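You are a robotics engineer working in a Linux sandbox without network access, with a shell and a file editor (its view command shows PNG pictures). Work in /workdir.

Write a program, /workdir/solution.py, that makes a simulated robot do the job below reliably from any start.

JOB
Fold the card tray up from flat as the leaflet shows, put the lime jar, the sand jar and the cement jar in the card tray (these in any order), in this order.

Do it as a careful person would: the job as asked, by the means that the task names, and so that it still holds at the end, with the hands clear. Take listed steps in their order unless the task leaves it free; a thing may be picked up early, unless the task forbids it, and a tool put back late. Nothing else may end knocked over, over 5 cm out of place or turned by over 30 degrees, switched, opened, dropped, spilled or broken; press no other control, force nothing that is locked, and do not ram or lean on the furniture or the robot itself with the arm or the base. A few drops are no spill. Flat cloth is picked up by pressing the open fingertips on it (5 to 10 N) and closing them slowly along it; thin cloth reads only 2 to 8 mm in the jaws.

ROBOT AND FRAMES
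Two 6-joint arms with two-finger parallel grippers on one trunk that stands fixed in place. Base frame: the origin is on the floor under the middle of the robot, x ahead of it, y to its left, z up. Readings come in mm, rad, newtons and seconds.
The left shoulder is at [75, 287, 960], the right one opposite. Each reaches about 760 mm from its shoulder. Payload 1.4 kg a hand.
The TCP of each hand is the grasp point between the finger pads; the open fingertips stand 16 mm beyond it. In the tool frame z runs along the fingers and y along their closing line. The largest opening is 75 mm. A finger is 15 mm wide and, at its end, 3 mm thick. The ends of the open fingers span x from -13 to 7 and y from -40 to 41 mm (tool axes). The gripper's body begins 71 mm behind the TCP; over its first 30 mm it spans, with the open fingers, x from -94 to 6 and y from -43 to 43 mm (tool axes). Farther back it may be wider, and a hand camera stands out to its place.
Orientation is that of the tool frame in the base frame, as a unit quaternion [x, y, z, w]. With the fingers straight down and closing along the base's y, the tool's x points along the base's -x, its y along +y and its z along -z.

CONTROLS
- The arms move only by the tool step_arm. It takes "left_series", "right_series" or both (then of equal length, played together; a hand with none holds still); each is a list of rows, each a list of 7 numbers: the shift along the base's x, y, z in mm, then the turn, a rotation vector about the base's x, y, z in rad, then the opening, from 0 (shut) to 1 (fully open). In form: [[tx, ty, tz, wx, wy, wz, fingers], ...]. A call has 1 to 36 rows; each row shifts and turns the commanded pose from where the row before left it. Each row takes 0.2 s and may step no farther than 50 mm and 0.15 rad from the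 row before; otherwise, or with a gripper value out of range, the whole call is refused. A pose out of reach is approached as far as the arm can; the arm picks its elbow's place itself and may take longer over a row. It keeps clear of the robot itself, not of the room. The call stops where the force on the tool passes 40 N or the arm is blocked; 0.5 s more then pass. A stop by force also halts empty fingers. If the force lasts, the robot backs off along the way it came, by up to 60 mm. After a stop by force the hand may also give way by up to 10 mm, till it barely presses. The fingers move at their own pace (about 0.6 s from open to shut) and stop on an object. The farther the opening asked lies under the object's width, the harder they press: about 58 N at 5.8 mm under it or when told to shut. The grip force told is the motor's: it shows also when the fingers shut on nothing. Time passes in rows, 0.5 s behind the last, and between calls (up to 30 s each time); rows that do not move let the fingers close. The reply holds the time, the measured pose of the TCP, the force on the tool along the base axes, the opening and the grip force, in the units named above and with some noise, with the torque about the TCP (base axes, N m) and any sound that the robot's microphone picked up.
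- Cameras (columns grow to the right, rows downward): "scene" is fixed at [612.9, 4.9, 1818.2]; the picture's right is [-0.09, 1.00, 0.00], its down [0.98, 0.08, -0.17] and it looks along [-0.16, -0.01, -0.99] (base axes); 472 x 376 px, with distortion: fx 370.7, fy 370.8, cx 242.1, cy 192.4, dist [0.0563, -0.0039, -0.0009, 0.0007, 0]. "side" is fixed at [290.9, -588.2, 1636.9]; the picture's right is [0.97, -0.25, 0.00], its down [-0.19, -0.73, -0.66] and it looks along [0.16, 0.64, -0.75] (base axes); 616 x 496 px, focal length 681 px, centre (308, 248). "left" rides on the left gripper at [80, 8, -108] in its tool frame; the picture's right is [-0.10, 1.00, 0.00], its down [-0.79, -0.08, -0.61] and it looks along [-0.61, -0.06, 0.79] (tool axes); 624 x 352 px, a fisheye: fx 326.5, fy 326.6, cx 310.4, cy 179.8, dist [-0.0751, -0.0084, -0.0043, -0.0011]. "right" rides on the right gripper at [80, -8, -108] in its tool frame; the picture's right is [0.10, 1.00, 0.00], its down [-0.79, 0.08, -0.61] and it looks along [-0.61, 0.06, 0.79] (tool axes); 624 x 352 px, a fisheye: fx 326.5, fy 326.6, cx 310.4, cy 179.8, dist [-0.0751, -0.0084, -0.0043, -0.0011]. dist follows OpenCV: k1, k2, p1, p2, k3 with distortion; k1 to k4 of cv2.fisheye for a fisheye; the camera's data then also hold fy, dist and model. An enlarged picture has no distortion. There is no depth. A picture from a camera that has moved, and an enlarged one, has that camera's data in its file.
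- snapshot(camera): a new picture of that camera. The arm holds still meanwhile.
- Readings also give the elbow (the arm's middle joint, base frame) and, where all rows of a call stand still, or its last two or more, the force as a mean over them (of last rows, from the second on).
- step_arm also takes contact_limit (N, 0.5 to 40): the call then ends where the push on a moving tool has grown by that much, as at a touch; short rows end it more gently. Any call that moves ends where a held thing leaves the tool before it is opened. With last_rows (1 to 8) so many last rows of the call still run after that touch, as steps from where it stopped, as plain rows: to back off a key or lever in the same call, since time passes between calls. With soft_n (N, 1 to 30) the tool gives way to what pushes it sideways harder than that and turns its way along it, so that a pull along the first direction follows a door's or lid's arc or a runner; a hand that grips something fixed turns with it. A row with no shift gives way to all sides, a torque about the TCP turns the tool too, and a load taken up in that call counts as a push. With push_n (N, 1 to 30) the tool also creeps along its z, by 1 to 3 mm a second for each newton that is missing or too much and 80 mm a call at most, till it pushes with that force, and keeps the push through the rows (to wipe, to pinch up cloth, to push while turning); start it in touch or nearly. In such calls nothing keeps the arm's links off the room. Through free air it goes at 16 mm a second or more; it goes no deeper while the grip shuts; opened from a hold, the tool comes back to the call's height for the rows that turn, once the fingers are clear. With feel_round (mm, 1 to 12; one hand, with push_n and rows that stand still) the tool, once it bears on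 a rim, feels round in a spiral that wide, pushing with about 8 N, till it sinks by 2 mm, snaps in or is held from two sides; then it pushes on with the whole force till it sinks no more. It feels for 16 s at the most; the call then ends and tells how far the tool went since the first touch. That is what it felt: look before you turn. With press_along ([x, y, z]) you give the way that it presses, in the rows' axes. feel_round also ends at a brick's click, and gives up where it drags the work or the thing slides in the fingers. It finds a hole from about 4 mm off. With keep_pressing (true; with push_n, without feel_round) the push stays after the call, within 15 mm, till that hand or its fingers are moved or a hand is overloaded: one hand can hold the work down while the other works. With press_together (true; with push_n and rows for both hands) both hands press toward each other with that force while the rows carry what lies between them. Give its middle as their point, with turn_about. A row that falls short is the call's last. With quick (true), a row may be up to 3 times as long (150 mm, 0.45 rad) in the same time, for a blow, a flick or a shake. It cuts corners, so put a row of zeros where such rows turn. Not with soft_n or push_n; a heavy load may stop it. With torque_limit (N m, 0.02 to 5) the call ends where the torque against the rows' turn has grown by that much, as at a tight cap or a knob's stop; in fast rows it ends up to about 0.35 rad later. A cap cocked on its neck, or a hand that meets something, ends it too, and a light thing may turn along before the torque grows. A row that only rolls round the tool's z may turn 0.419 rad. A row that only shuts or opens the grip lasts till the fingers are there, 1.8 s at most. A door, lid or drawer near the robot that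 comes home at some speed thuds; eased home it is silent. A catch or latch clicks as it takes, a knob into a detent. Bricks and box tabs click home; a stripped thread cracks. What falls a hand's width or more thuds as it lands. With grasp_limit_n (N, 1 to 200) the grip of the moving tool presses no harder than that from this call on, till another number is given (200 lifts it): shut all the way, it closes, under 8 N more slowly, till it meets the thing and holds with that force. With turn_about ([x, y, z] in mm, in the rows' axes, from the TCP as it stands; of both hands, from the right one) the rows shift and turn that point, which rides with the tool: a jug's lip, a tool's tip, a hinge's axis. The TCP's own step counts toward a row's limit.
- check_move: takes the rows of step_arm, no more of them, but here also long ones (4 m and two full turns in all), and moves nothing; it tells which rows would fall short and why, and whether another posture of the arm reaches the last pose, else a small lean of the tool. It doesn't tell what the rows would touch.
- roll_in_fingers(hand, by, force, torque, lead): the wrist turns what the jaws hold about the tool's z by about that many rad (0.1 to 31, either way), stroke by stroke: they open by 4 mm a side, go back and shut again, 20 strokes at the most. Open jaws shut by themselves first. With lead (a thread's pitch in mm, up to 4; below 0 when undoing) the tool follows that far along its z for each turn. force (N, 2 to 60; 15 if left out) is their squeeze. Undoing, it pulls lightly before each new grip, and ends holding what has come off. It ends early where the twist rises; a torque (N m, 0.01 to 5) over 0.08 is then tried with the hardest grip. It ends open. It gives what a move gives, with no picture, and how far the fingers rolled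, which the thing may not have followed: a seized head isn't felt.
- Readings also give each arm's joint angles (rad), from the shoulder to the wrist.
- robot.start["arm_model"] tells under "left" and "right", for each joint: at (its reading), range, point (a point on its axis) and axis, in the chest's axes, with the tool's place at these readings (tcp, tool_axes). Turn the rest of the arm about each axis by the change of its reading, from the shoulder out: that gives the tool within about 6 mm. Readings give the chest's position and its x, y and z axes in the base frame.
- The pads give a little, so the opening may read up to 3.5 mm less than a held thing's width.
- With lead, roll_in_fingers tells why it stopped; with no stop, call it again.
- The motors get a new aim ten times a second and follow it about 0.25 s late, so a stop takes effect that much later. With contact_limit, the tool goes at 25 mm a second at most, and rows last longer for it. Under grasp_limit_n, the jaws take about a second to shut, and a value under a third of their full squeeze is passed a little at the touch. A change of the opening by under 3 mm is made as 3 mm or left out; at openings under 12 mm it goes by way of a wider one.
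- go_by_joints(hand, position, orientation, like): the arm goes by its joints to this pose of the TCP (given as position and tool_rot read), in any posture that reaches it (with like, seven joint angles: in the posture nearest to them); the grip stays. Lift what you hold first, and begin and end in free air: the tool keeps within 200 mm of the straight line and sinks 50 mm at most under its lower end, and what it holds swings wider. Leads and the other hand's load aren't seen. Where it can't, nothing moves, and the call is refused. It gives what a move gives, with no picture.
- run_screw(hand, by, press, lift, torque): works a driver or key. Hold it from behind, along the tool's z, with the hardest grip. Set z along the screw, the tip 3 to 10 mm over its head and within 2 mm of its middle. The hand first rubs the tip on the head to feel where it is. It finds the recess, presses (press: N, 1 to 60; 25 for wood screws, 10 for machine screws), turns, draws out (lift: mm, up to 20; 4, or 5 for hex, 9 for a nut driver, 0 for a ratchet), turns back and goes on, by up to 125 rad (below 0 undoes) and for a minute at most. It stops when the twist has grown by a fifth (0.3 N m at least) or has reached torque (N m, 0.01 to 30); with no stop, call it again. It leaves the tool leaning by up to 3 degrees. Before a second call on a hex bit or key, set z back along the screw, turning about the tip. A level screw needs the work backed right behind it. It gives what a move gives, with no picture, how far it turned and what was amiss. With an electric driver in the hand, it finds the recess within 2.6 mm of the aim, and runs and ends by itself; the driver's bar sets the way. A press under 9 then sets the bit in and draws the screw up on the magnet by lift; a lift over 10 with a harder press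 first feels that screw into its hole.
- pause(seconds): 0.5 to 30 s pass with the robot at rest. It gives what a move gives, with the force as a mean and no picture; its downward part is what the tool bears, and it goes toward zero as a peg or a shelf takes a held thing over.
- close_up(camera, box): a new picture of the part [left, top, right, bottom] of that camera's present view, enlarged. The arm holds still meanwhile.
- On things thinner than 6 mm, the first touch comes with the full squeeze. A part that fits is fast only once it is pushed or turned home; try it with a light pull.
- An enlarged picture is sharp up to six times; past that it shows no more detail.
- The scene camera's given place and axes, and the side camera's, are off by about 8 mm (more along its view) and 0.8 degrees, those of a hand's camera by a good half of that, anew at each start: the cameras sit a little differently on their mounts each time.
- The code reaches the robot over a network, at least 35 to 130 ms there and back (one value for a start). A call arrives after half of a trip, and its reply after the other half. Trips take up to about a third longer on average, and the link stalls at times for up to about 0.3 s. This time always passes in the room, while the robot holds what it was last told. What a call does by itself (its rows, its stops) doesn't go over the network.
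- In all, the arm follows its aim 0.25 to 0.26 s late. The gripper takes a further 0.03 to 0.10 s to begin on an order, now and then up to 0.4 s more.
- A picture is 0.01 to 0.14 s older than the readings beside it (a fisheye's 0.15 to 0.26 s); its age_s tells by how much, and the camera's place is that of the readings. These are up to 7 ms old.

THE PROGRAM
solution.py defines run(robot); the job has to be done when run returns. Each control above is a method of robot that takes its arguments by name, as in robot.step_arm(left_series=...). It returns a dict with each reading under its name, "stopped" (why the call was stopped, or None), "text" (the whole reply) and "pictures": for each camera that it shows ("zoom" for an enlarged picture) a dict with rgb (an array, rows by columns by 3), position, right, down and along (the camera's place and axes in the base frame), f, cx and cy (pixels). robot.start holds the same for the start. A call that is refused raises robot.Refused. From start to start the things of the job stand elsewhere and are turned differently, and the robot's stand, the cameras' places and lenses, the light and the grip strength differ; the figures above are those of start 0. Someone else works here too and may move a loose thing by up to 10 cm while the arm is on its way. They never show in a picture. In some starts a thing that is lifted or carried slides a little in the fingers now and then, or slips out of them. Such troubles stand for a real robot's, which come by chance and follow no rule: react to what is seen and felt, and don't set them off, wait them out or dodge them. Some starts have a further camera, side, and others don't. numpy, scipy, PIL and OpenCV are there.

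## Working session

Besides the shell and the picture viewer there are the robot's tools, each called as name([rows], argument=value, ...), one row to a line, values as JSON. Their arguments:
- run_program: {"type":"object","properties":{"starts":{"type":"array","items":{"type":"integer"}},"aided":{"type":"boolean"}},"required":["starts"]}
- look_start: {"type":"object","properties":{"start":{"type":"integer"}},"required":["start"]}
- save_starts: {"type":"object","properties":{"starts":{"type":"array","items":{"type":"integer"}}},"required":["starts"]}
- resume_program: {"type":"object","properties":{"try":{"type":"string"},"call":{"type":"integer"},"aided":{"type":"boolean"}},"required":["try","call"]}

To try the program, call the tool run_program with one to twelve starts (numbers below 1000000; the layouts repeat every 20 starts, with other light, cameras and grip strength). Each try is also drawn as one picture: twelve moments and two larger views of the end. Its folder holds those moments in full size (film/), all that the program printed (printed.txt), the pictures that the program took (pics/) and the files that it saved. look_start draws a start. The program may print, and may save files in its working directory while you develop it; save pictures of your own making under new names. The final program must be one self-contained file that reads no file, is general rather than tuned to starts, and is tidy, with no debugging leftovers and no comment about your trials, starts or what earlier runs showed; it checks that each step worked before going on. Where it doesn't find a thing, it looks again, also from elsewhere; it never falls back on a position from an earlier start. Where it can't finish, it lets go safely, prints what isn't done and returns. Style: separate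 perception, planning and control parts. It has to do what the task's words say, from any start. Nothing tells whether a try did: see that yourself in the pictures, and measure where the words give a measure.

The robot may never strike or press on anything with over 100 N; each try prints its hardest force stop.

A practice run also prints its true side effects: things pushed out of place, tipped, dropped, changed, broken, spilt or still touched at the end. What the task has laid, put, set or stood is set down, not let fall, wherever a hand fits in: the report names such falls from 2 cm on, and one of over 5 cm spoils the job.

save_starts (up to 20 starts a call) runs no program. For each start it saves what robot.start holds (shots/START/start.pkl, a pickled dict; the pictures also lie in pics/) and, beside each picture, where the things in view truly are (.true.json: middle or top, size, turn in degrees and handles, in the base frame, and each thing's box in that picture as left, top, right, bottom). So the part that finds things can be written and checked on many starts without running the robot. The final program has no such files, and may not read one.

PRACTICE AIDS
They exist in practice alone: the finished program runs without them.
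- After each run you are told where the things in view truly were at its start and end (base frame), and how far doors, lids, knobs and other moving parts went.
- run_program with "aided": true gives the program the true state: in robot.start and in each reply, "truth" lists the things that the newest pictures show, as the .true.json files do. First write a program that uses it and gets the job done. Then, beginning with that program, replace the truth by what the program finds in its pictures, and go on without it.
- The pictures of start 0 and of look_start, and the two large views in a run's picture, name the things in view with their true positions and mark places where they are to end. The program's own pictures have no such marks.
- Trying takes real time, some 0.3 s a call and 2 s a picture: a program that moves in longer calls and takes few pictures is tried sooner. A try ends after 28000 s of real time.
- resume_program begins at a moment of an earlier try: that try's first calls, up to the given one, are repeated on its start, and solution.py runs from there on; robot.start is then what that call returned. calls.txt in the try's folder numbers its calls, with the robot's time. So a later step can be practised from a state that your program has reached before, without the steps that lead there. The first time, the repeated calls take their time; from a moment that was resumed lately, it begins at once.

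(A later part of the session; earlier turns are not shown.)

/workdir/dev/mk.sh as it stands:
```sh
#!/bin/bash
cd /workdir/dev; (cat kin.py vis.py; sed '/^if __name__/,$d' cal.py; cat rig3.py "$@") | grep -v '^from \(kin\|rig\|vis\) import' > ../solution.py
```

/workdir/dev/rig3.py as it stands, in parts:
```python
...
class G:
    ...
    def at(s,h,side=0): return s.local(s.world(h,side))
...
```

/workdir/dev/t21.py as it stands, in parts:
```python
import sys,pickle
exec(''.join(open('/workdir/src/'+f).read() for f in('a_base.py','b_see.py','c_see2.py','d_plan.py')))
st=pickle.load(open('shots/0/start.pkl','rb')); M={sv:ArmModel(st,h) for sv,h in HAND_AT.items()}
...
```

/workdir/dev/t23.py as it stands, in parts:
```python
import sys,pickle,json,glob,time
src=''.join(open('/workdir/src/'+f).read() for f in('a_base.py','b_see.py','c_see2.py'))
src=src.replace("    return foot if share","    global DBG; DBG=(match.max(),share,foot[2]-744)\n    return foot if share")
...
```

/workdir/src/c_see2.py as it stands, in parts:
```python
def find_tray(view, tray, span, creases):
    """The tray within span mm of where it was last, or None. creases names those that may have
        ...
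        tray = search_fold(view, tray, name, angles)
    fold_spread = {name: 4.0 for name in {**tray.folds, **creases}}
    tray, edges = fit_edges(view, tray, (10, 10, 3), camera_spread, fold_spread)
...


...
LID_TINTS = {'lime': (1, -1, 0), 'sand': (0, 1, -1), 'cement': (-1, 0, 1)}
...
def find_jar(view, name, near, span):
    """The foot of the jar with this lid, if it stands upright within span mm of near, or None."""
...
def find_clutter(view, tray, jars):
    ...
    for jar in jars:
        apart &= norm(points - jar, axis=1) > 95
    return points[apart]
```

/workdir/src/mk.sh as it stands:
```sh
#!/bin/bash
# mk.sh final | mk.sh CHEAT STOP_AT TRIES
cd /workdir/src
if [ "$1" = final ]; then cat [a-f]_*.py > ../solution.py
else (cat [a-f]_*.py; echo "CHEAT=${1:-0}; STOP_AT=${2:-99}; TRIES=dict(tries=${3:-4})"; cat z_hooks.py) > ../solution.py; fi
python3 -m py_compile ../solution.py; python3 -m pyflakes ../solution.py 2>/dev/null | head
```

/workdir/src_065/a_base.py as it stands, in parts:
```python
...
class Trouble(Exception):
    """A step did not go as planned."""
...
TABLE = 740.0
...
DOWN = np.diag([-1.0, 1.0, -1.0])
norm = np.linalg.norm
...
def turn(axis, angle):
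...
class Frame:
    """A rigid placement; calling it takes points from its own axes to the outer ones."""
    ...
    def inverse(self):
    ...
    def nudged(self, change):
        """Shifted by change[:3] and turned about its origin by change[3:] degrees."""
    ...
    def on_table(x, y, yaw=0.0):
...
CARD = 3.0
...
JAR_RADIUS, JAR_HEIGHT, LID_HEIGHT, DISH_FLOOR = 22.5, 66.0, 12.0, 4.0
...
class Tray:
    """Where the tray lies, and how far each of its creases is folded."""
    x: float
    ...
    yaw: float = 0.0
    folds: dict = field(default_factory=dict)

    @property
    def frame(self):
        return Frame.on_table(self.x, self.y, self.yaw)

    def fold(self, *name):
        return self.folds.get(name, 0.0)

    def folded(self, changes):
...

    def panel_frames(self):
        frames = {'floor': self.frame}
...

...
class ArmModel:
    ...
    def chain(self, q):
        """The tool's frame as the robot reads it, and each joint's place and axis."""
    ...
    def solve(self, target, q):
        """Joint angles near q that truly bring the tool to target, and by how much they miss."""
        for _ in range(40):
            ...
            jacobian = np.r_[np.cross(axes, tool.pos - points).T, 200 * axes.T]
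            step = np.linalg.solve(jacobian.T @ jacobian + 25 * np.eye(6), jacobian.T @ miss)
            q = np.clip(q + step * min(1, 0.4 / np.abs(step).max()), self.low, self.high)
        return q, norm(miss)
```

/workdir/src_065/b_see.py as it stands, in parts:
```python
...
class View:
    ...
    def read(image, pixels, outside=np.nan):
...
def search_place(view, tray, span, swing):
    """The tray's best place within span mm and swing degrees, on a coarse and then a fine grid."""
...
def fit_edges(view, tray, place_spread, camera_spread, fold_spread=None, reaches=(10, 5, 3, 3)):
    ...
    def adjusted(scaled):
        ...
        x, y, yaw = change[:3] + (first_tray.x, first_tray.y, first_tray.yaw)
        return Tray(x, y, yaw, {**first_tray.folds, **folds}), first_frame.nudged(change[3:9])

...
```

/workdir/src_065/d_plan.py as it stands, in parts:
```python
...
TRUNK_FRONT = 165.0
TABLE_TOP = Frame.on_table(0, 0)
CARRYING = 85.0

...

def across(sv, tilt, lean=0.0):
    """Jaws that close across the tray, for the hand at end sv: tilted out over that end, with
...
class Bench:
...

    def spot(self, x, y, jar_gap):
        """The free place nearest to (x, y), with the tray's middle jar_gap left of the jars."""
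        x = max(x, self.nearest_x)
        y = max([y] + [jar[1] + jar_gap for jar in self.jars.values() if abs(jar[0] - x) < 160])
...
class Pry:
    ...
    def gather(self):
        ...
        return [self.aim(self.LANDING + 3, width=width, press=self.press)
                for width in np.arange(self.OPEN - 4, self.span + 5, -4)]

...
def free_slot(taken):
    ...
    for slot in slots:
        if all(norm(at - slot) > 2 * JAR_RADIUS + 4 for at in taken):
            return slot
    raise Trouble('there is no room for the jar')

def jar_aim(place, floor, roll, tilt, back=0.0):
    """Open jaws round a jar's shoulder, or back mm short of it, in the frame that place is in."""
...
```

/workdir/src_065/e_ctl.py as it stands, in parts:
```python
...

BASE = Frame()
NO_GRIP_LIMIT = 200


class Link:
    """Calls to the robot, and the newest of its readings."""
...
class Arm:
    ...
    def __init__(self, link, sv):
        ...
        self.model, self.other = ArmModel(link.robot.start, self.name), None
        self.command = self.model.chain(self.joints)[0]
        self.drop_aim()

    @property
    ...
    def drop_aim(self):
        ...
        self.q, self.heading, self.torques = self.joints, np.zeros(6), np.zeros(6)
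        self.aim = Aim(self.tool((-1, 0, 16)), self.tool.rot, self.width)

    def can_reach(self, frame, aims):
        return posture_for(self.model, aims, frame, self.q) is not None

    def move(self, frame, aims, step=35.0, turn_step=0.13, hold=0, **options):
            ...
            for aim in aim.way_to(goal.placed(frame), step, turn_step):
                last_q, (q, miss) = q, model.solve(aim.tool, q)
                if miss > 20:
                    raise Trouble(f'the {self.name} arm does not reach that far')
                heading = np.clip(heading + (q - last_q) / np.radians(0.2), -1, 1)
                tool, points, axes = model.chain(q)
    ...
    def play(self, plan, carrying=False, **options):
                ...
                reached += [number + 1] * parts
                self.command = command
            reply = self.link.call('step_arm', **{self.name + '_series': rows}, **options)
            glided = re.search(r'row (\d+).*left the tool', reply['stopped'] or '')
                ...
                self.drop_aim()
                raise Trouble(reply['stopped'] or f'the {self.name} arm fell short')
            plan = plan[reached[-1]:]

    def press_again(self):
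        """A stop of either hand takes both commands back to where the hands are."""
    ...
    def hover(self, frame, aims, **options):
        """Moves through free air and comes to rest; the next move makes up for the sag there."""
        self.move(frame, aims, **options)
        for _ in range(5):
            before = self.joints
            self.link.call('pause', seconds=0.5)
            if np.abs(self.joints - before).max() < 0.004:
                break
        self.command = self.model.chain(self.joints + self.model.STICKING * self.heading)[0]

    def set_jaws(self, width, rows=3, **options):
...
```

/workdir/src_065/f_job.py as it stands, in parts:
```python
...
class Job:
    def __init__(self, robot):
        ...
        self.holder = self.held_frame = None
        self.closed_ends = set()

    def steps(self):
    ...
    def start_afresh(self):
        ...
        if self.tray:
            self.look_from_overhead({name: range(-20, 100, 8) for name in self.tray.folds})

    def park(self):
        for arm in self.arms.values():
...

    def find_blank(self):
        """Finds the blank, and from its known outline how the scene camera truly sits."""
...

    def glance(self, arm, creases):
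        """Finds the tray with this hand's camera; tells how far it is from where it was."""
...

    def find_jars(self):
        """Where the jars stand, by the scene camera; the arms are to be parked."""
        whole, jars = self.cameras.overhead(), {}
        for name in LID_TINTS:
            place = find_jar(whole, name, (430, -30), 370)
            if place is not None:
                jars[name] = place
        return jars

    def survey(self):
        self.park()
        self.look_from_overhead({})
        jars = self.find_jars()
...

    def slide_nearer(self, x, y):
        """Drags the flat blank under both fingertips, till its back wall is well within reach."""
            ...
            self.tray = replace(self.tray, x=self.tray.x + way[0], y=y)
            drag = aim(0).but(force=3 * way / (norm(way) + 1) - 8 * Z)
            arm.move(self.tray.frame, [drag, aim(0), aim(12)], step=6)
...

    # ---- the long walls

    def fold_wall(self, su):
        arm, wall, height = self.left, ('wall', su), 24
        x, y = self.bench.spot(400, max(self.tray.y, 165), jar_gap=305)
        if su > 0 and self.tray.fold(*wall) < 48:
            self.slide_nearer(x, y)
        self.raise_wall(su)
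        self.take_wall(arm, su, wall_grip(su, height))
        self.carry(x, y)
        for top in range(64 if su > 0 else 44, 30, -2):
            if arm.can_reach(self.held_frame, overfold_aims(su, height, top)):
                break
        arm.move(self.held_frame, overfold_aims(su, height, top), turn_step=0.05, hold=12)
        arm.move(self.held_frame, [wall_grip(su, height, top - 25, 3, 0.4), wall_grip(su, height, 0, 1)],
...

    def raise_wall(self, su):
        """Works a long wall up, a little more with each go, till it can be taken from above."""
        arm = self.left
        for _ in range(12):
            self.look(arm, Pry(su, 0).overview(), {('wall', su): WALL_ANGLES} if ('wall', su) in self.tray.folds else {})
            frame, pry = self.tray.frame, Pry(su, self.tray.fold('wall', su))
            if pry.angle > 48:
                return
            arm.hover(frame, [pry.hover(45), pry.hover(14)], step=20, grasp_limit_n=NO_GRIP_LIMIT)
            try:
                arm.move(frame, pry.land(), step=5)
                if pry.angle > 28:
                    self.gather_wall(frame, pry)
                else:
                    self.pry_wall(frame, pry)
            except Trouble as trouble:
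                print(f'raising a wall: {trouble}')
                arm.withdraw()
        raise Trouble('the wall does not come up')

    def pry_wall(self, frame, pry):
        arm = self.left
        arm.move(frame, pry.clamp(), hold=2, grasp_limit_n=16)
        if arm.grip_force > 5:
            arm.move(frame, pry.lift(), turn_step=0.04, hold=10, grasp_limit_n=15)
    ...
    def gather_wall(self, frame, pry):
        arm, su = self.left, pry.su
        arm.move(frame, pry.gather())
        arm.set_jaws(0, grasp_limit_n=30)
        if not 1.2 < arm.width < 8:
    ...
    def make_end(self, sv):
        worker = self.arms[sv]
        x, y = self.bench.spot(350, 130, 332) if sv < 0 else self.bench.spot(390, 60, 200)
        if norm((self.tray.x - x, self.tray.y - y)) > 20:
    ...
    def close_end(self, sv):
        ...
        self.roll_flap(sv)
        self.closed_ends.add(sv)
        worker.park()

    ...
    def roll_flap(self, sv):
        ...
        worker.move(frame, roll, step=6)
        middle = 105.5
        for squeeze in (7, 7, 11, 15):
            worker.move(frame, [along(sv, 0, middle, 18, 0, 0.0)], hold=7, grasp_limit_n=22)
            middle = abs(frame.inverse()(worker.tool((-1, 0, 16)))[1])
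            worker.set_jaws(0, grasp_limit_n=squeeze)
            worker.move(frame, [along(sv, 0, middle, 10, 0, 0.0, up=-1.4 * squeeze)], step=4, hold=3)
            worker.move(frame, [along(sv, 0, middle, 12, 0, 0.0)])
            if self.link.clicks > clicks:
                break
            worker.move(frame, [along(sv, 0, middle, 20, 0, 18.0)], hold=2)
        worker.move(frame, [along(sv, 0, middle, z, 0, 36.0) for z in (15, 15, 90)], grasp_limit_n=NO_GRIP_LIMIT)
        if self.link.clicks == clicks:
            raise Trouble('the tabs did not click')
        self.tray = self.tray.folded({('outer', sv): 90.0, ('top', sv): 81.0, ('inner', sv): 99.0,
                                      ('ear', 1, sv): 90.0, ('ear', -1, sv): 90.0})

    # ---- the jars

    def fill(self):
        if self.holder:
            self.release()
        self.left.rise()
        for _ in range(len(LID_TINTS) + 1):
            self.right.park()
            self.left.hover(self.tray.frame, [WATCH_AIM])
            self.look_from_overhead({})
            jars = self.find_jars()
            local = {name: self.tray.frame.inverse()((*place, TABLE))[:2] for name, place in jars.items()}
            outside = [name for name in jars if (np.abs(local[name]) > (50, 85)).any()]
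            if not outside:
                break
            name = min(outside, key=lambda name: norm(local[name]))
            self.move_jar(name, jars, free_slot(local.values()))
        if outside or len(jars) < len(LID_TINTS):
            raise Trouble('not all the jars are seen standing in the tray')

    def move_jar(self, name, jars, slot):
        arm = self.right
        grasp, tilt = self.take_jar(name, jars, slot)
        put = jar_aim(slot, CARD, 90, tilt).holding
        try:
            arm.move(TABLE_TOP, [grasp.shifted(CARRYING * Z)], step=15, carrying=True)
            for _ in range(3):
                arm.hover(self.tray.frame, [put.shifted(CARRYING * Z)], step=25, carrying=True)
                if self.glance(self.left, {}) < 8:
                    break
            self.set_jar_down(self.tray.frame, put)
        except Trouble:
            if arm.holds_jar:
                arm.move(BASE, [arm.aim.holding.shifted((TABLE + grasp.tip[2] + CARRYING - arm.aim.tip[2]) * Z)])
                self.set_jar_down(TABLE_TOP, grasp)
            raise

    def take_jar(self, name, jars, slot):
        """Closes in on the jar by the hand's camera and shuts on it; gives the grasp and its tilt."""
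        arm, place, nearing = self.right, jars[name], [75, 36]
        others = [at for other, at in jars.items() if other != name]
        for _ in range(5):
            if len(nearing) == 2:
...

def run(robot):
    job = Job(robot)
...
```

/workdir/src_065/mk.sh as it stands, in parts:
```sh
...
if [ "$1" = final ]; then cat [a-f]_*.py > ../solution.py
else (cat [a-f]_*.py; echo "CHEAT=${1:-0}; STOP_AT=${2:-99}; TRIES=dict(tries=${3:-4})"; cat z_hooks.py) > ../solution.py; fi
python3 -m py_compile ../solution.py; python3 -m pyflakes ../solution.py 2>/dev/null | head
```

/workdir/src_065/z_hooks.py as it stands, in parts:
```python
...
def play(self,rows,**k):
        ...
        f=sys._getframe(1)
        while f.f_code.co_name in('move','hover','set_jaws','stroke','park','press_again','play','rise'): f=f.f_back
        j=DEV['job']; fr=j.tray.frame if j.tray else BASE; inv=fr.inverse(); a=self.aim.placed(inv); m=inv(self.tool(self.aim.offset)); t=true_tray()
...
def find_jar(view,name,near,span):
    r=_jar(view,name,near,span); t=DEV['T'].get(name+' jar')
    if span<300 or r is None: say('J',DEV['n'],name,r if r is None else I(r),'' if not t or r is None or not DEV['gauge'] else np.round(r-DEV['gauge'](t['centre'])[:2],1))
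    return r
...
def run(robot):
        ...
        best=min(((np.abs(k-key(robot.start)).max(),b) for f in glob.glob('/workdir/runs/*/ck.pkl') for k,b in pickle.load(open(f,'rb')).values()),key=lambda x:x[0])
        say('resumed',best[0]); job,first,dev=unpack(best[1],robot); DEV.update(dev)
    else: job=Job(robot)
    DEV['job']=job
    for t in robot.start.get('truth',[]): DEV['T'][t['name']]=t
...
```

View /workdir/pics/m.png

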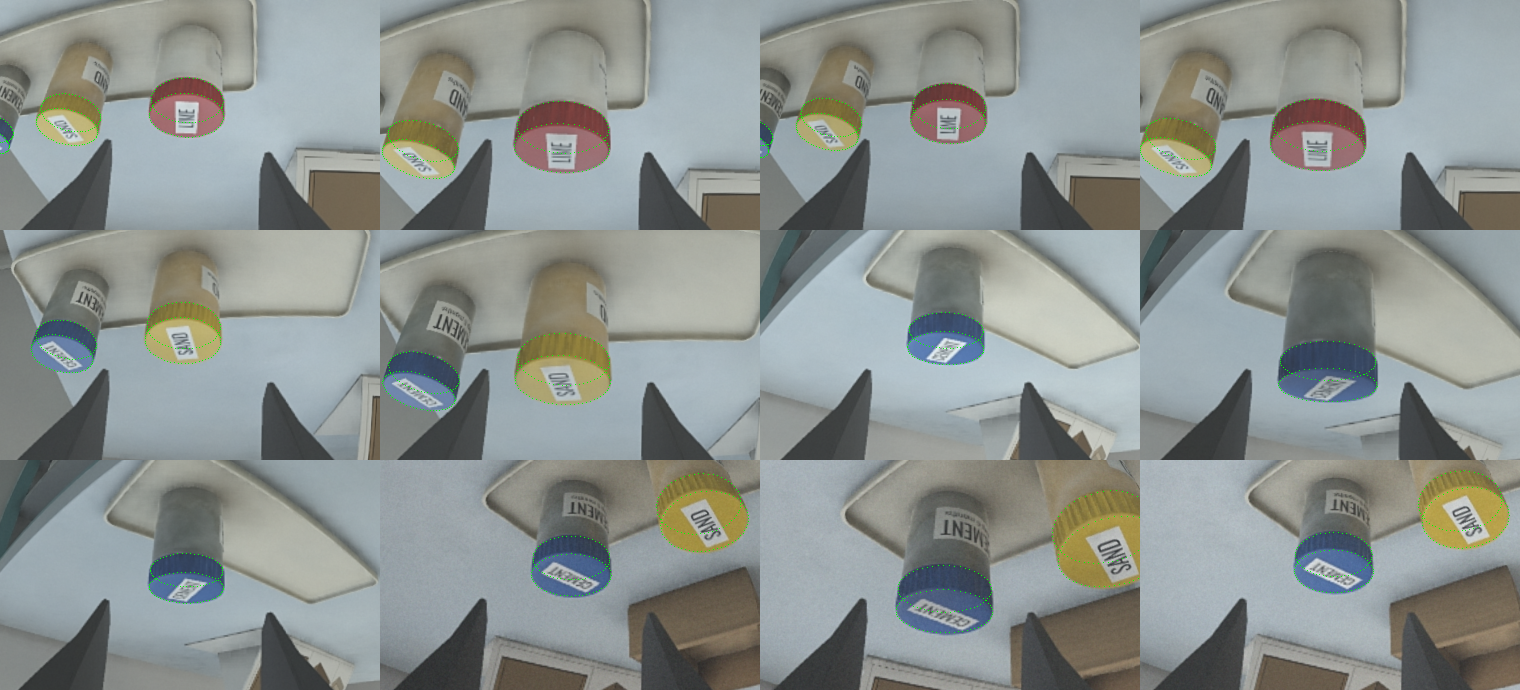

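```bash
cd /workdir && cat > dev/ed.py <<'E'
def sub(f,a,b):
    s=open('/workdir/src/'+f).read(); assert s.count(a)==1,(f,a,s.count(a)); open('/workdir/src/'+f,'w').write(s.replace(a,b))
def between(f,a,z,b):
    s=open('/workdir/src/'+f).read(); assert s.count(a)==1,(f,a,s.count(a)); i=s.index(a); j=s.index(z,i+1) if z else len(s); open('/workdir/src/'+f,'w').write(s[:i]+b+s[j:])
E
python3 - <<'E'
exec(open('dev/ed.py').read())
# ---- base
sub('a_base.py','''    """Where the tray lies, and how far each of its creases is folded."""''','''    """Where the tray lies, how far each of its creases is folded, and which ends have clicked shut."""''')
sub('a_base.py','''    folds: dict = field(default_factory=dict)
''','''    folds: dict = field(default_factory=dict)
    closed: tuple = ()
''')
sub('a_base.py','''    def fold(self, *name):''','''    @property
    def loose_creases(self):
        return [name for name in self.folds if name[0] == 'wall' or name[-1] not in self.closed]

    def fold(self, *name):''')
sub('a_base.py','''    def panel_frames(self):''','''    def with_end_closed(self, sv):
        folds = {('outer', sv): 90, ('top', sv): 81, ('inner', sv): 99, ('ear', 1, sv): 90, ('ear', -1, sv): 90}
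        return replace(self.folded(folds), closed=(*self.closed, sv))

    def panel_frames(self):''')
sub('a_base.py','''            step = np.linalg.solve(''','''            pull = jacobian.T @ miss
            jacobian[:, np.where(pull > 0, q >= self.high, q <= self.low)] = 0
            step = np.linalg.solve(''')
sub('a_base.py','''            q = np.clip(q + step * min(1, 0.4 / np.abs(step).max()), self.low, self.high)''','''            q = np.clip(q + step / max(1, np.abs(step).max() / 0.4), self.low, self.high)''')
sub('a_base.py','''        """Joint angles near q that truly bring the tool to target, and by how much they miss."""''','''        """Joint angles near q that truly bring the tool nearest to target, and by how much they miss."""''')
sub('b_see.py','''        return Tray(x, y, yaw, {**first_tray.folds, **folds}), first_frame.nudged(change[3:9])''','''        return replace(first_tray.folded(folds), x=x, y=y, yaw=yaw), first_frame.nudged(change[3:9])''')
sub('c_see2.py','''for name in {**tray.folds, **creases}}''','''for name in [*tray.loose_creases, *creases]}''')
sub('c_see2.py','''norm(points - jar, axis=1)''','''norm(points - jar[:2], axis=1)''')
# ---- plan
sub('d_plan.py','''TABLE_TOP = Frame.on_table(0, 0)
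''','''BASE = Frame()
''')
sub('e_ctl.py','''BASE = Frame()
''','')
sub('d_plan.py','''    def spot(self, x, y, jar_gap):
        """The free place nearest to (x, y), with the tray's middle jar_gap left of the jars."""
        x = max(x, self.nearest_x)''','''    def spot(self, x, y, jar_gap, overhang=0.0):
        """The free place nearest to (x, y), with the tray's middle jar_gap left of the jars."""
        x = max(x, self.nearest_x - overhang)''')
sub('d_plan.py','''for width in np.arange(self.OPEN - 4, self.span + 5, -4)]''','''for width in np.arange(self.OPEN - 4, 15, -4)]''')
sub('d_plan.py','''def across(sv, tilt''','''def searching_aims(sv):
    """High over this hand's half of the table, in the base frame."""
    return [Aim(np.array([x, sv * y, TABLE + 230]), turn(V, -lean) @ DOWN, FULLY_OPEN)
            for x, y, lean in ((380, 170, 25), (470, 170, 40), (300, 60, 15))]


def across(sv, tilt''')
between('d_plan.py','def jar_aim(',None,'''def jar_aim(foot, roll, tilt, back=0.0):
    """Open jaws round a jar's shoulder, or back mm short of it, in the frame that foot is in."""
    rot = turn(Z, roll) @ turn(V, -tilt) @ DOWN
    return Aim(foot + (JAR_HEIGHT - LID_HEIGHT) * Z + rot[:, 2] * (12 - back), rot, 68.0)


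def jar_grasp(model, q, foot, others, tray, slot):
    """The roll and tilt of a grasp that clears the other jars and can reach into the slot."""
    def clears(roll):
        offsets = [turn(Z, -roll) @ (other - foot) for other in others]
        return all(norm(np.maximum(0, (abs(a - 8) - 26, abs(abs(b) - 38) - 7))) > JAR_RADIUS + 4
                   for a, b, _ in offsets)

    outward = (foot - model.points[0]) * (1, 1, 0)
    for spare, tilt, roll in product((20, 0), (15, 0, 28, 38), (45, 90, 0, 68, 22, -25, -50, -80)):
        beyond = foot + spare * outward / norm(outward)
        grasp, put = jar_aim(beyond, roll, tilt), jar_aim(slot, 90, tilt)
        take = [jar_aim(beyond, roll, tilt, 75), grasp, grasp.shifted(CARRYING * Z)]
        if (clears(roll) and posture_for(model, take, BASE, q) is not None
                and posture_for(model, [put.shifted(CARRYING * Z), put], tray.frame, q) is not None):
            return roll, tilt
    raise Trouble('no grasp reaches this jar')


''')
sub('d_plan.py','''        if all(norm(at - slot) > 2 * JAR_RADIUS + 4 for at in taken):
            return slot''','''        if all(norm(at[:2] - slot) > 2 * JAR_RADIUS + 4 for at in taken):
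            return np.array([*slot, CARD])''')
# ---- control
sub('e_ctl.py','''                last_q, (q, miss) = q, model.solve(aim.tool, q)
                if miss > 20:
                    raise Trouble(f'the {self.name} arm does not reach that far')
''','''                last_q, (q, _) = q, model.solve(aim.tool, q)
''')
sub('e_ctl.py','''        self.command = self.model.chain(self.joints)[0]
        self.drop_aim()
''','''        self.command, self.opening = self.model.chain(self.joints)[0], self.width
        self.drop_aim()
''')
sub('e_ctl.py','''self.tool.rot, self.width)

    def can''','''self.tool.rot, self.width)
        if self.opening == 0 and self.width < 8:
            self.aim = self.aim.but(width=0.0)

    def can''')
sub('e_ctl.py','''                self.command = command
''','''                self.command, self.opening = command, opening
''')
sub('e_ctl.py','''    def press_again(self):''','''    def push(self, frame, aims, **options):
        """A move that may as well end early, where the card resists too much."""
        try:
            self.move(frame, aims, **options)
        except Stopped:
            self.other.press_again()

    def press_again(self):''')
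sub('e_ctl.py','''                raise Trouble(reply['stopped'] or''','''                raise Stopped(reply['stopped'] or''')
sub('e_ctl.py','''class Link:''','''class Stopped(Trouble):
    """The robot ended a move early."""


class Link:''')
sub('e_ctl.py','''        self.move(frame, aims, **options)
        for _ in range(5):''','''        try:
            self.move(frame, aims, **options)
        except Stopped:
            if options.get('carrying'):
                raise
            self.other.press_again()
            self.move(frame, aims[-1:], **{**options, 'step': 10})
        for _ in range(5):''')
sub('f_job.py','''        self.closed_ends = set()
''','')
sub('f_job.py','''for name in self.tray.folds})

    def park''','''for name in self.tray.loose_creases})

    def park''')
between('f_job.py','    def find_blank(self):','    def glance(','''    def views_of_table(self, arm, *close_up):
        """The scene camera's view and, for as long as more are asked for, this hand's views."""
        yield self.cameras.overhead(*close_up)
        for aim in searching_aims(arm.sv):
            arm.rise()
            arm.hover(BASE, [aim])
            view = self.cameras.in_hand(arm)
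            arm.park()
            yield view

    def find_blank(self):
        """Finds the blank, and from its known outline how the scene camera truly sits."""
        self.park()
        for view in self.views_of_table(self.left):
            tray = search_place(view, Tray(380, 150), span=240, swing=30)
            view = self.cameras.overhead(tray.x, tray.y, 290)
            given, tray = view.frame, search_place(view, tray, span=32, swing=6)
            tray, edges = fit_edges(view, tray, (20, 20, 5), (8, 8, 12, 0.8, 0.8, 0.8))
            if len(edges.points) >= max(100, 0.6 * edges.looked_for):
                self.tray, self.cameras.correction = tray, view.frame @ given.inverse()
                return
        raise Trouble('the blank is not seen')

    def look_from_overhead(self, creases):
        for view in self.views_of_table(self.left, self.tray.x, self.tray.y, 350):
            seen = find_tray(view, self.tray, 160, creases)
            if seen is not None:
                self.tray = seen
                return
        raise Trouble('the tray is not seen')

''')
between('f_job.py','    def find_jars(self):','    def survey(','''    def find_jars(self):
        jars = {}
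        for view in self.views_of_table(self.right):
            for name in LID_TINTS.keys() - jars.keys():
                foot = find_jar(view, name, (430, -30), 370)
                if foot is not None:
                    jars[name] = foot
            if len(jars) == len(LID_TINTS):
                break
        return jars

''')
sub('f_job.py','''force=3 * way''','''force=5.5 * way''')
sub('f_job.py','''        x, y = self.bench.spot(400, max(self.tray.y, 165), jar_gap=305)
        if su > 0 and self.tray.fold(*wall) < 48:
            self.slide_nearer(x, y)
        self.raise_wall(su)
        self.take_wall(arm, su, wall_grip(su, height))
        self.carry(x, y)
''','''        self.raise_wall(su)
        self.take_wall(arm, su, wall_grip(su, height))
        self.carry(*self.bench.spot(400, max(self.tray.y, 165), jar_gap=305))
''')
sub('f_job.py','''        arm.move(self.held_frame, overfold_aims(su''','''        arm.push(self.held_frame, overfold_aims(su''')
between('f_job.py','    def slide_nearer(','    # ---- the long','''    def slide_nearer(self):
        """Drags the blank under both fingertips, to bring its back wall well within reach."""
        def aim(height, press=0.0):
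            return Aim(np.array([-20, 0, CARD + height]), across(1, 0, 8), 60.0, -press * Z)

        arm = self.left
        x, y = self.bench.spot(min(395, self.tray.x), max(self.tray.y, 165), jar_gap=305, overhang=12)
        way = np.array([x - self.tray.x, y - self.tray.y, 0])
        if norm(way) < 10:
            return False
        arm.hover(self.tray.frame, [aim(60), aim(22), aim(14)])
        arm.move(self.tray.frame, [aim(4), aim(0, 8)], step=5)
        self.tray = replace(self.tray, x=x, y=y)
        drag = aim(0).but(force=5.5 * way / norm(way) - 8 * Z)
        arm.move(self.tray.frame, [drag, aim(0), aim(12)], step=6)
        return True

''')
between('f_job.py','    def raise_wall(','    def pry_wall(','''    def raise_wall(self, su):
        """Works a long wall up, a little more with each go, till it can be taken from above."""
        arm, wall = self.left, ('wall', su)
        for _ in range(14):
            self.look(arm, Pry(su, 0).overview(), {wall: WALL_ANGLES} if wall in self.tray.folds else {})
            frame, pry = self.tray.frame, Pry(su, self.tray.fold(*wall))
            if pry.angle > 48:
                return
            if su > 0 and not arm.can_reach(Frame(12 * U) @ frame, pry.extremes()) and self.slide_nearer():
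                continue
            arm.hover(frame, [pry.hover(45), pry.hover(14)], step=20, grasp_limit_n=NO_GRIP_LIMIT)
            self.tray = self.tray.folded({wall: pry.angle})
            try:
                arm.move(frame, pry.land(), step=5)
                if pry.angle > 28:
                    self.gather_wall(frame, pry)
                else:
                    self.pry_wall(frame, pry)
            except Trouble as trouble:
                print(f'raising a wall: {trouble}')
                arm.withdraw()
        raise Trouble('the wall does not come up')

''')
sub('f_job.py','''        arm.move(frame, pry.gather())
''','''        arm.move(frame, pry.gather(), grasp_limit_n=30)
''')
sub('f_job.py','''        worker = self.arms[sv]
        x, y = self.bench.spot(350''','''        if sv in self.tray.closed:
            return
        worker = self.arms[sv]
        x, y = self.bench.spot(350''')
s=open('src/f_job.py').read().replace('''        self.closed_ends.add(sv)
''','').replace('self.closed_ends','self.tray.closed'); open('src/f_job.py','w').write(s)
between('f_job.py','''        middle = 105.5
''','    # ---- the jars','''        middle = 105.5
        for squeeze in (7, 7, 11, 15):
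            worker.push(frame, [along(sv, 0, middle, 18, 0, 0.0)], hold=7, grasp_limit_n=22)
            middle = abs(frame.inverse()(worker.tool((-1, 0, 16)))[1])
            worker.set_jaws(0, grasp_limit_n=squeeze)
            worker.push(frame, [along(sv, 0, middle, 10, 0, 0.0, up=-1.4 * squeeze)], step=4, hold=3)
            worker.push(frame, [along(sv, 0, middle, 12, 0, 0.0)])
            if self.link.clicks >= clicks + 2:
                break
            worker.move(frame, [along(sv, 0, middle, 20, 0, 18.0)], hold=2)
        if self.link.clicks == clicks:
            raise Trouble('the tabs did not click')
        self.tray = self.tray.with_end_closed(sv)
        worker.move(frame, [along(sv, 0, middle, z, 0, 36.0) for z in (15, 15, 90)], grasp_limit_n=NO_GRIP_LIMIT)

''')
between('f_job.py','    def fill(self):','def run(','''    def fill(self):
        if self.holder:
            self.release()
        for _ in range(len(LID_TINTS) + 1):
            self.park()
            self.look_from_overhead({})
            jars = self.find_jars()
            local = {name: self.tray.frame.inverse()(foot) for name, foot in jars.items()}
            outside = [name for name in jars if (np.abs(local[name][:2]) > (50, 85)).any()]
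            if not outside:
                break
            name = min(outside, key=lambda name: norm(local[name]))
            self.left.hover(self.tray.frame, [WATCH_AIM])
            self.move_jar(name, jars, free_slot(local.values()))
        if outside or len(jars) < len(LID_TINTS):
            raise Trouble('not all the jars are seen standing in the tray')

    def move_jar(self, name, jars, slot):
        arm = self.right
        grasp, tilt = self.take_jar(name, jars, slot)
        put = jar_aim(slot, 90, tilt).holding
        try:
            arm.move(BASE, [grasp.shifted(CARRYING * Z)], step=15, carrying=True)
            for _ in range(3):
                arm.hover(self.tray.frame, [put.shifted(CARRYING * Z)], step=25, carrying=True)
                if self.glance(self.left, {}) < 8:
                    break
            self.set_jar_down(self.tray.frame, put)
        except Trouble:
            if arm.holds_jar:
                arm.move(BASE, [arm.aim.holding.shifted((grasp.tip[2] + CARRYING - arm.aim.tip[2]) * Z)])
                self.set_jar_down(BASE, grasp)
            raise

    def take_jar(self, name, jars, slot):
        """Closes in on the jar by the hand's camera and shuts on it; gives the grasp and its tilt."""
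        arm, foot, nearing = self.right, jars[name], [75, 36]
        others = [at for other, at in jars.items() if other != name]
        for _ in range(5):
            if len(nearing) == 2:
                roll, tilt = jar_grasp(arm.model, arm.q, foot, others, self.tray, slot)
            arm.hover(BASE, [jar_aim(foot, roll, tilt, nearing.pop(0))], grasp_limit_n=NO_GRIP_LIMIT)
            last, foot = foot, find_jar(self.cameras.in_hand(arm), name, foot, 140)
            if foot is None:
                raise Trouble(f'the hand does not see the {name} jar')
            if norm(foot - last) > (20 if nearing else 6):
                arm.move(BASE, [jar_aim(last, roll, tilt, 75)])
                nearing = [75, 36]
            elif not nearing:
                break
        else:
            raise Trouble(f'the {name} jar does not stand still')
        grasp = jar_aim(foot, roll, tilt)
        arm.move(BASE, [jar_aim(foot, roll, tilt, 36), grasp], step=10)
        arm.move(BASE, [grasp.but(width=width) for width in (58, 50, 40)] + [grasp.holding], hold=2)
        if not arm.holds_jar:
            raise Trouble(f'the {name} jar is not between the fingers')
        return grasp.holding, tilt

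    def set_jar_down(self, frame, aim):
        arm = self.right
        arm.hover(frame, [aim.shifted(CARRYING * Z)], step=25, carrying=True)
        arm.move(frame, [aim.shifted(18 * Z)], step=15, carrying=True)
        arm.move(frame, [aim.shifted(-3 * Z)], step=4, hold=1, carrying=True)
        arm.set_jaws(64)
        arm.move(frame, [aim.but(width=64.0, grip=None).shifted(70 * Z)], step=20)


''')
sub('z_hooks.py',"np.round(r-DEV['gauge'](t['centre'])[:2],1)","np.round(r-DEV['gauge'](t['centre'])+33*Z,1)")
sub('z_hooks.py',"'press_again','play','rise')","'press_again','play','rise','push')")
sub('z_hooks.py',"job,first,dev=unpack(best[1],robot); DEV.update(dev)","job,first,dev=unpack(best[1],robot); DEV.update(dev)\n        for a in job.arms.values(): a.__dict__.setdefault('opening',a.aim.width)\n        job.bench.jars={k:np.r_[v[:2],744] for k,v in job.bench.jars.items()}")
E
bash src/mk.sh 0 6 3; grep -n "TABLE_TOP\|closed_ends" src/*.py; grep "^==" runs/065_start14/out.txt runs/065_start0/out.txt
```

```text
runs/065_start14/out.txt:== 0 find the blank t 0.0
runs/065_start14/out.txt:== 7 calibrate the left arm t 7.2
runs/065_start14/out.txt:== 47 calibrate the right arm t 54.3
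runs/065_start14/out.txt:== 92 survey the table t 106.1
runs/065_start14/out.txt:== 99 fold up the back wall t 110.3
runs/065_start14/out.txt:== 185 fold up the front wall t 262.6
runs/065_start14/out.txt:== 294 make up the right end t 438.7
runs/065_start14/out.txt:== 371 make up the left end t 593.7
runs/065_start14/out.txt:== 444 put the jars in the tray t 742.2
runs/065_start0/out.txt:== 0 find the blank t 0.0
runs/065_start0/out.txt:== 6 calibrate the left arm t 5.5
runs/065_start0/out.txt:== 48 calibrate the right arm t 50.1
runs/065_start0/out.txt:== 93 survey the table t 100.2
runs/065_start0/out.txt:== 100 fold up the back wall t 104.3
runs/065_start0/out.txt:== 168 fold up the front wall t 227.6
```

resume_program(try="065_start14", call=185, aided=true)

```text
start 14: the program ran to its end; ended at 381 s after 66 calls; force stops 0; side effects: none; picture: runs/066_start14/film.png
truly, at the start (base frame, mm): card tray middle [401.0, 73.0, 741.0], turned -84.0 degrees; lime jar middle [338.0, -217.0, 777.0], turned -101.0 degrees; card tray inside top [405.0, 74.0, 743.0], turned -84.0 degrees; sand jar middle [419.0, -233.0, 777.0], turned -101.0 degrees; cement jar middle [500.0, -249.0, 777.0], turned -101.0 degrees; jar tray middle [419.0, -233.0, 745.0], turned -101.0 degrees; card tray front wall middle [306.0, 63.0, 741.0], turned to 0.0 degrees (shut 90.0, open 0.0); card tray right inner wall middle [423.0, -127.0, 741.0], turned to 0.0 degrees (shut 90.0, open 0.0); card tray left front ear middle [293.0, 197.0, 741.0], turned to 0.0 degrees (shut 90.0, open 0.0); card tray right wall top middle [419.0, -95.0, 741.0], turned to 0.0 degrees (shut 90.0, open 0.0); card tray left outer wall middle [387.0, 210.0, 741.0], turned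 to 0.0 degrees (shut 90.0, open 0.0); card tray right front ear middle [322.0, -71.0, 741.0], turned to 0.0 degrees (shut 90.0, open 0.0); card tray left wall top middle [383.0, 242.0, 741.0], turned to 0.0 degrees (shut 90.0, open 0.0); card tray right outer wall middle [416.0, -63.0, 741.0], turned to 0.0 degrees (shut 90.0, open 0.0); card tray back wall middle [496.0, 84.0, 741.0], turned to 0.0 degrees (shut 90.0, open 0.0); card tray left inner wall middle [380.0, 274.0, 741.0], turned to 0.0 degrees (shut 90.0, open 0.0)
truly, at the end (base frame, mm): card tray middle [393.0, 171.0, 741.0], turned -89.0 degrees; lime jar middle [338.0, -217.0, 777.0], turned -101.0 degrees; card tray inside top [397.0, 171.0, 743.0], turned -89.0 degrees; sand jar middle [419.0, -233.0, 777.0], turned -101.0 degrees; cement jar middle [500.0, -249.0, 777.0], turned -101.0 degrees; card tray left inner wall middle [389.0, 373.0, 742.0], turned to -0.1 degrees (shut 90.0, open 0.0); card tray left wall top middle [389.0, 341.0, 742.0], turned to -0.0 degrees (shut 90.0, open 0.0); card tray left back ear middle [469.0, 305.0, 768.0], turned to -20.0 degrees (shut 90.0, open 0.0); card tray left front ear middle [316.0, 304.0, 768.0], turned to -0.0 degrees (shut 90.0, open 0.0); card tray left outer wall middle [390.0, 308.0, 742.0], turned to 0.1 degrees (shut 90.0, open 0.0); card tray back wall middle [462.0, 172.0, 771.0], turned to 85.2 degrees (shut 90.0, open 0.0); card tray front wall middle [318.0, 170.0, 770.0], turned to 74.1 degrees (shut 90.0, open 0.0); jar tray middle [419.0, -233.0, 745.0], turned -101.0 degrees; card tray right back ear middle [474.0, 40.0, 768.0], turned to -20.0 degrees (shut 90.0, open 0.0); card tray right front ear middle [321.0, 35.0, 768.0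], turned to -0.1 degrees (shut 90.0, open 0.0); card tray right outer wall middle [395.0, 34.0, 742.0], turned to 0.1 degrees (shut 90.0, open 0.0)
truly, parts that move: card tray front wall turns from 90 (shut) to 0 (open) degrees: 0 at the start, 0 to 133 on the way, 74.1 at the end; card tray right inner wall turns from 90 (shut) to 0 (open) degrees: 0 at the start, -0.1 to 0 on the way, -0.1 at the end; card tray left front ear turns from 90 (shut) to 0 (open) degrees: 0 at the start, 0 to 0.2 on the way, -0 at the end; card tray right wall top turns from 90 (shut) to 0 (open) degrees: 0 at the start, -0.1 to 0 on the way, -0.1 at the end; card tray left outer wall turns from 90 (shut) to 0 (open) degrees: 0 at the start, 0 to 0.8 on the way, 0.1 at the end; card tray right front ear turns from 90 (shut) to 0 (open) degrees: 0 at the start, -0.1 to 0.1 on the way, -0.1 at the end; card tray left wall top turns from 90 (shut) to 0 (open) degrees: 0 at the start, -0.1 to 0 on the way, -0 at the end; card tray right outer wall turns from 90 (shut) to 0 (open) degrees: 0 at the start, 0 to 0.9 on the way, 0.1 at the end
```

```bash
cd /workdir && grep -A14 -m1 gather runs/066_start14/out.txt | cut -c1-120| sed 's/ rbe=.*//'; bash src/mk.sh 0 99 4
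```

```text
 . 229 gather_wall l [-69,0,5] d[-7,0,2] F[4,2,-15] w17.3/3 | tray [-5,-2,0,0] F=70 B=86
 . 230 gather_wall l [-71,0,5] d[0,0,3] F[2,2,-14] w2.2/31 | tray [-6,-2,0,0] F=86 B=86
 . 231 gather_wall l [-68,-1,13] d[-2,-1,9] F[4,0,-11] w2.9/32 | tray [-2,-2,1,3] F=110 B=86
 . 232 gather_wall l [-69,0,6] d[-2,0,2] F[-1,2,-4] w2.2/30 | tray [-2,-2,1,0] F=82 B=86
 . 233 gather_wall l [-77,0,8] d[4,0,1] F[-2,0,1] w56.5/0 | tray [3,-1,1,0] F=59 B=86
 . 234 gather_wall l [-79,0,79] d[2,0,1] F[0,0,2] w56.5/0 | tray [3,-1,1,0] F=59 B=86
L 237 [398,168,0] F=59 B=87
 . 238 take_wall l [-79,0,76] d[0,0,1] F[0,-1,-2] w61.9/0 | tray [1,-2,0,0] F=59 B=86
 . 240 take_wall l [-79,0,44] d[0,0,0] F[0,0,-2] w61.9/0 | tray [1,-2,0,0] F=59 B=86
 . 241 take_wall l [-60,-1,29] d[6,-1,4] F[1,0,-3] w2.2/50 | tray [8,-4,0,0] F=89 B=85
 . 242 carry l [-61,-2,29] d[6,-2,3] F[6,-2,-2] w2.2/50 | tray [8,-4,0,0] F=89 B=85
 . 243 carry l [-61,-2,29] d[6,-2,4] F[3,1,-3] w2.2/50 | tray [7,-3,1,0] F=89 B=85
 . 244 fold_wall l [-59,1,23] d[-8,1,3] F[0,0,-9] w2.2/50 | tray [-11,1,2,0] F=133 B=85
 . 245 fold_wall l [-75,2,30] d[-9,2,4] F[0,1,-3] w2.2/50 | tray [-10,1,1,0] F=93 B=85
 . 246 release l [-75,1,29] d[-9,1,4] F[-1,0,-4] w2.2/50 | tray [-9,0,1,0] F=92 B=85
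```

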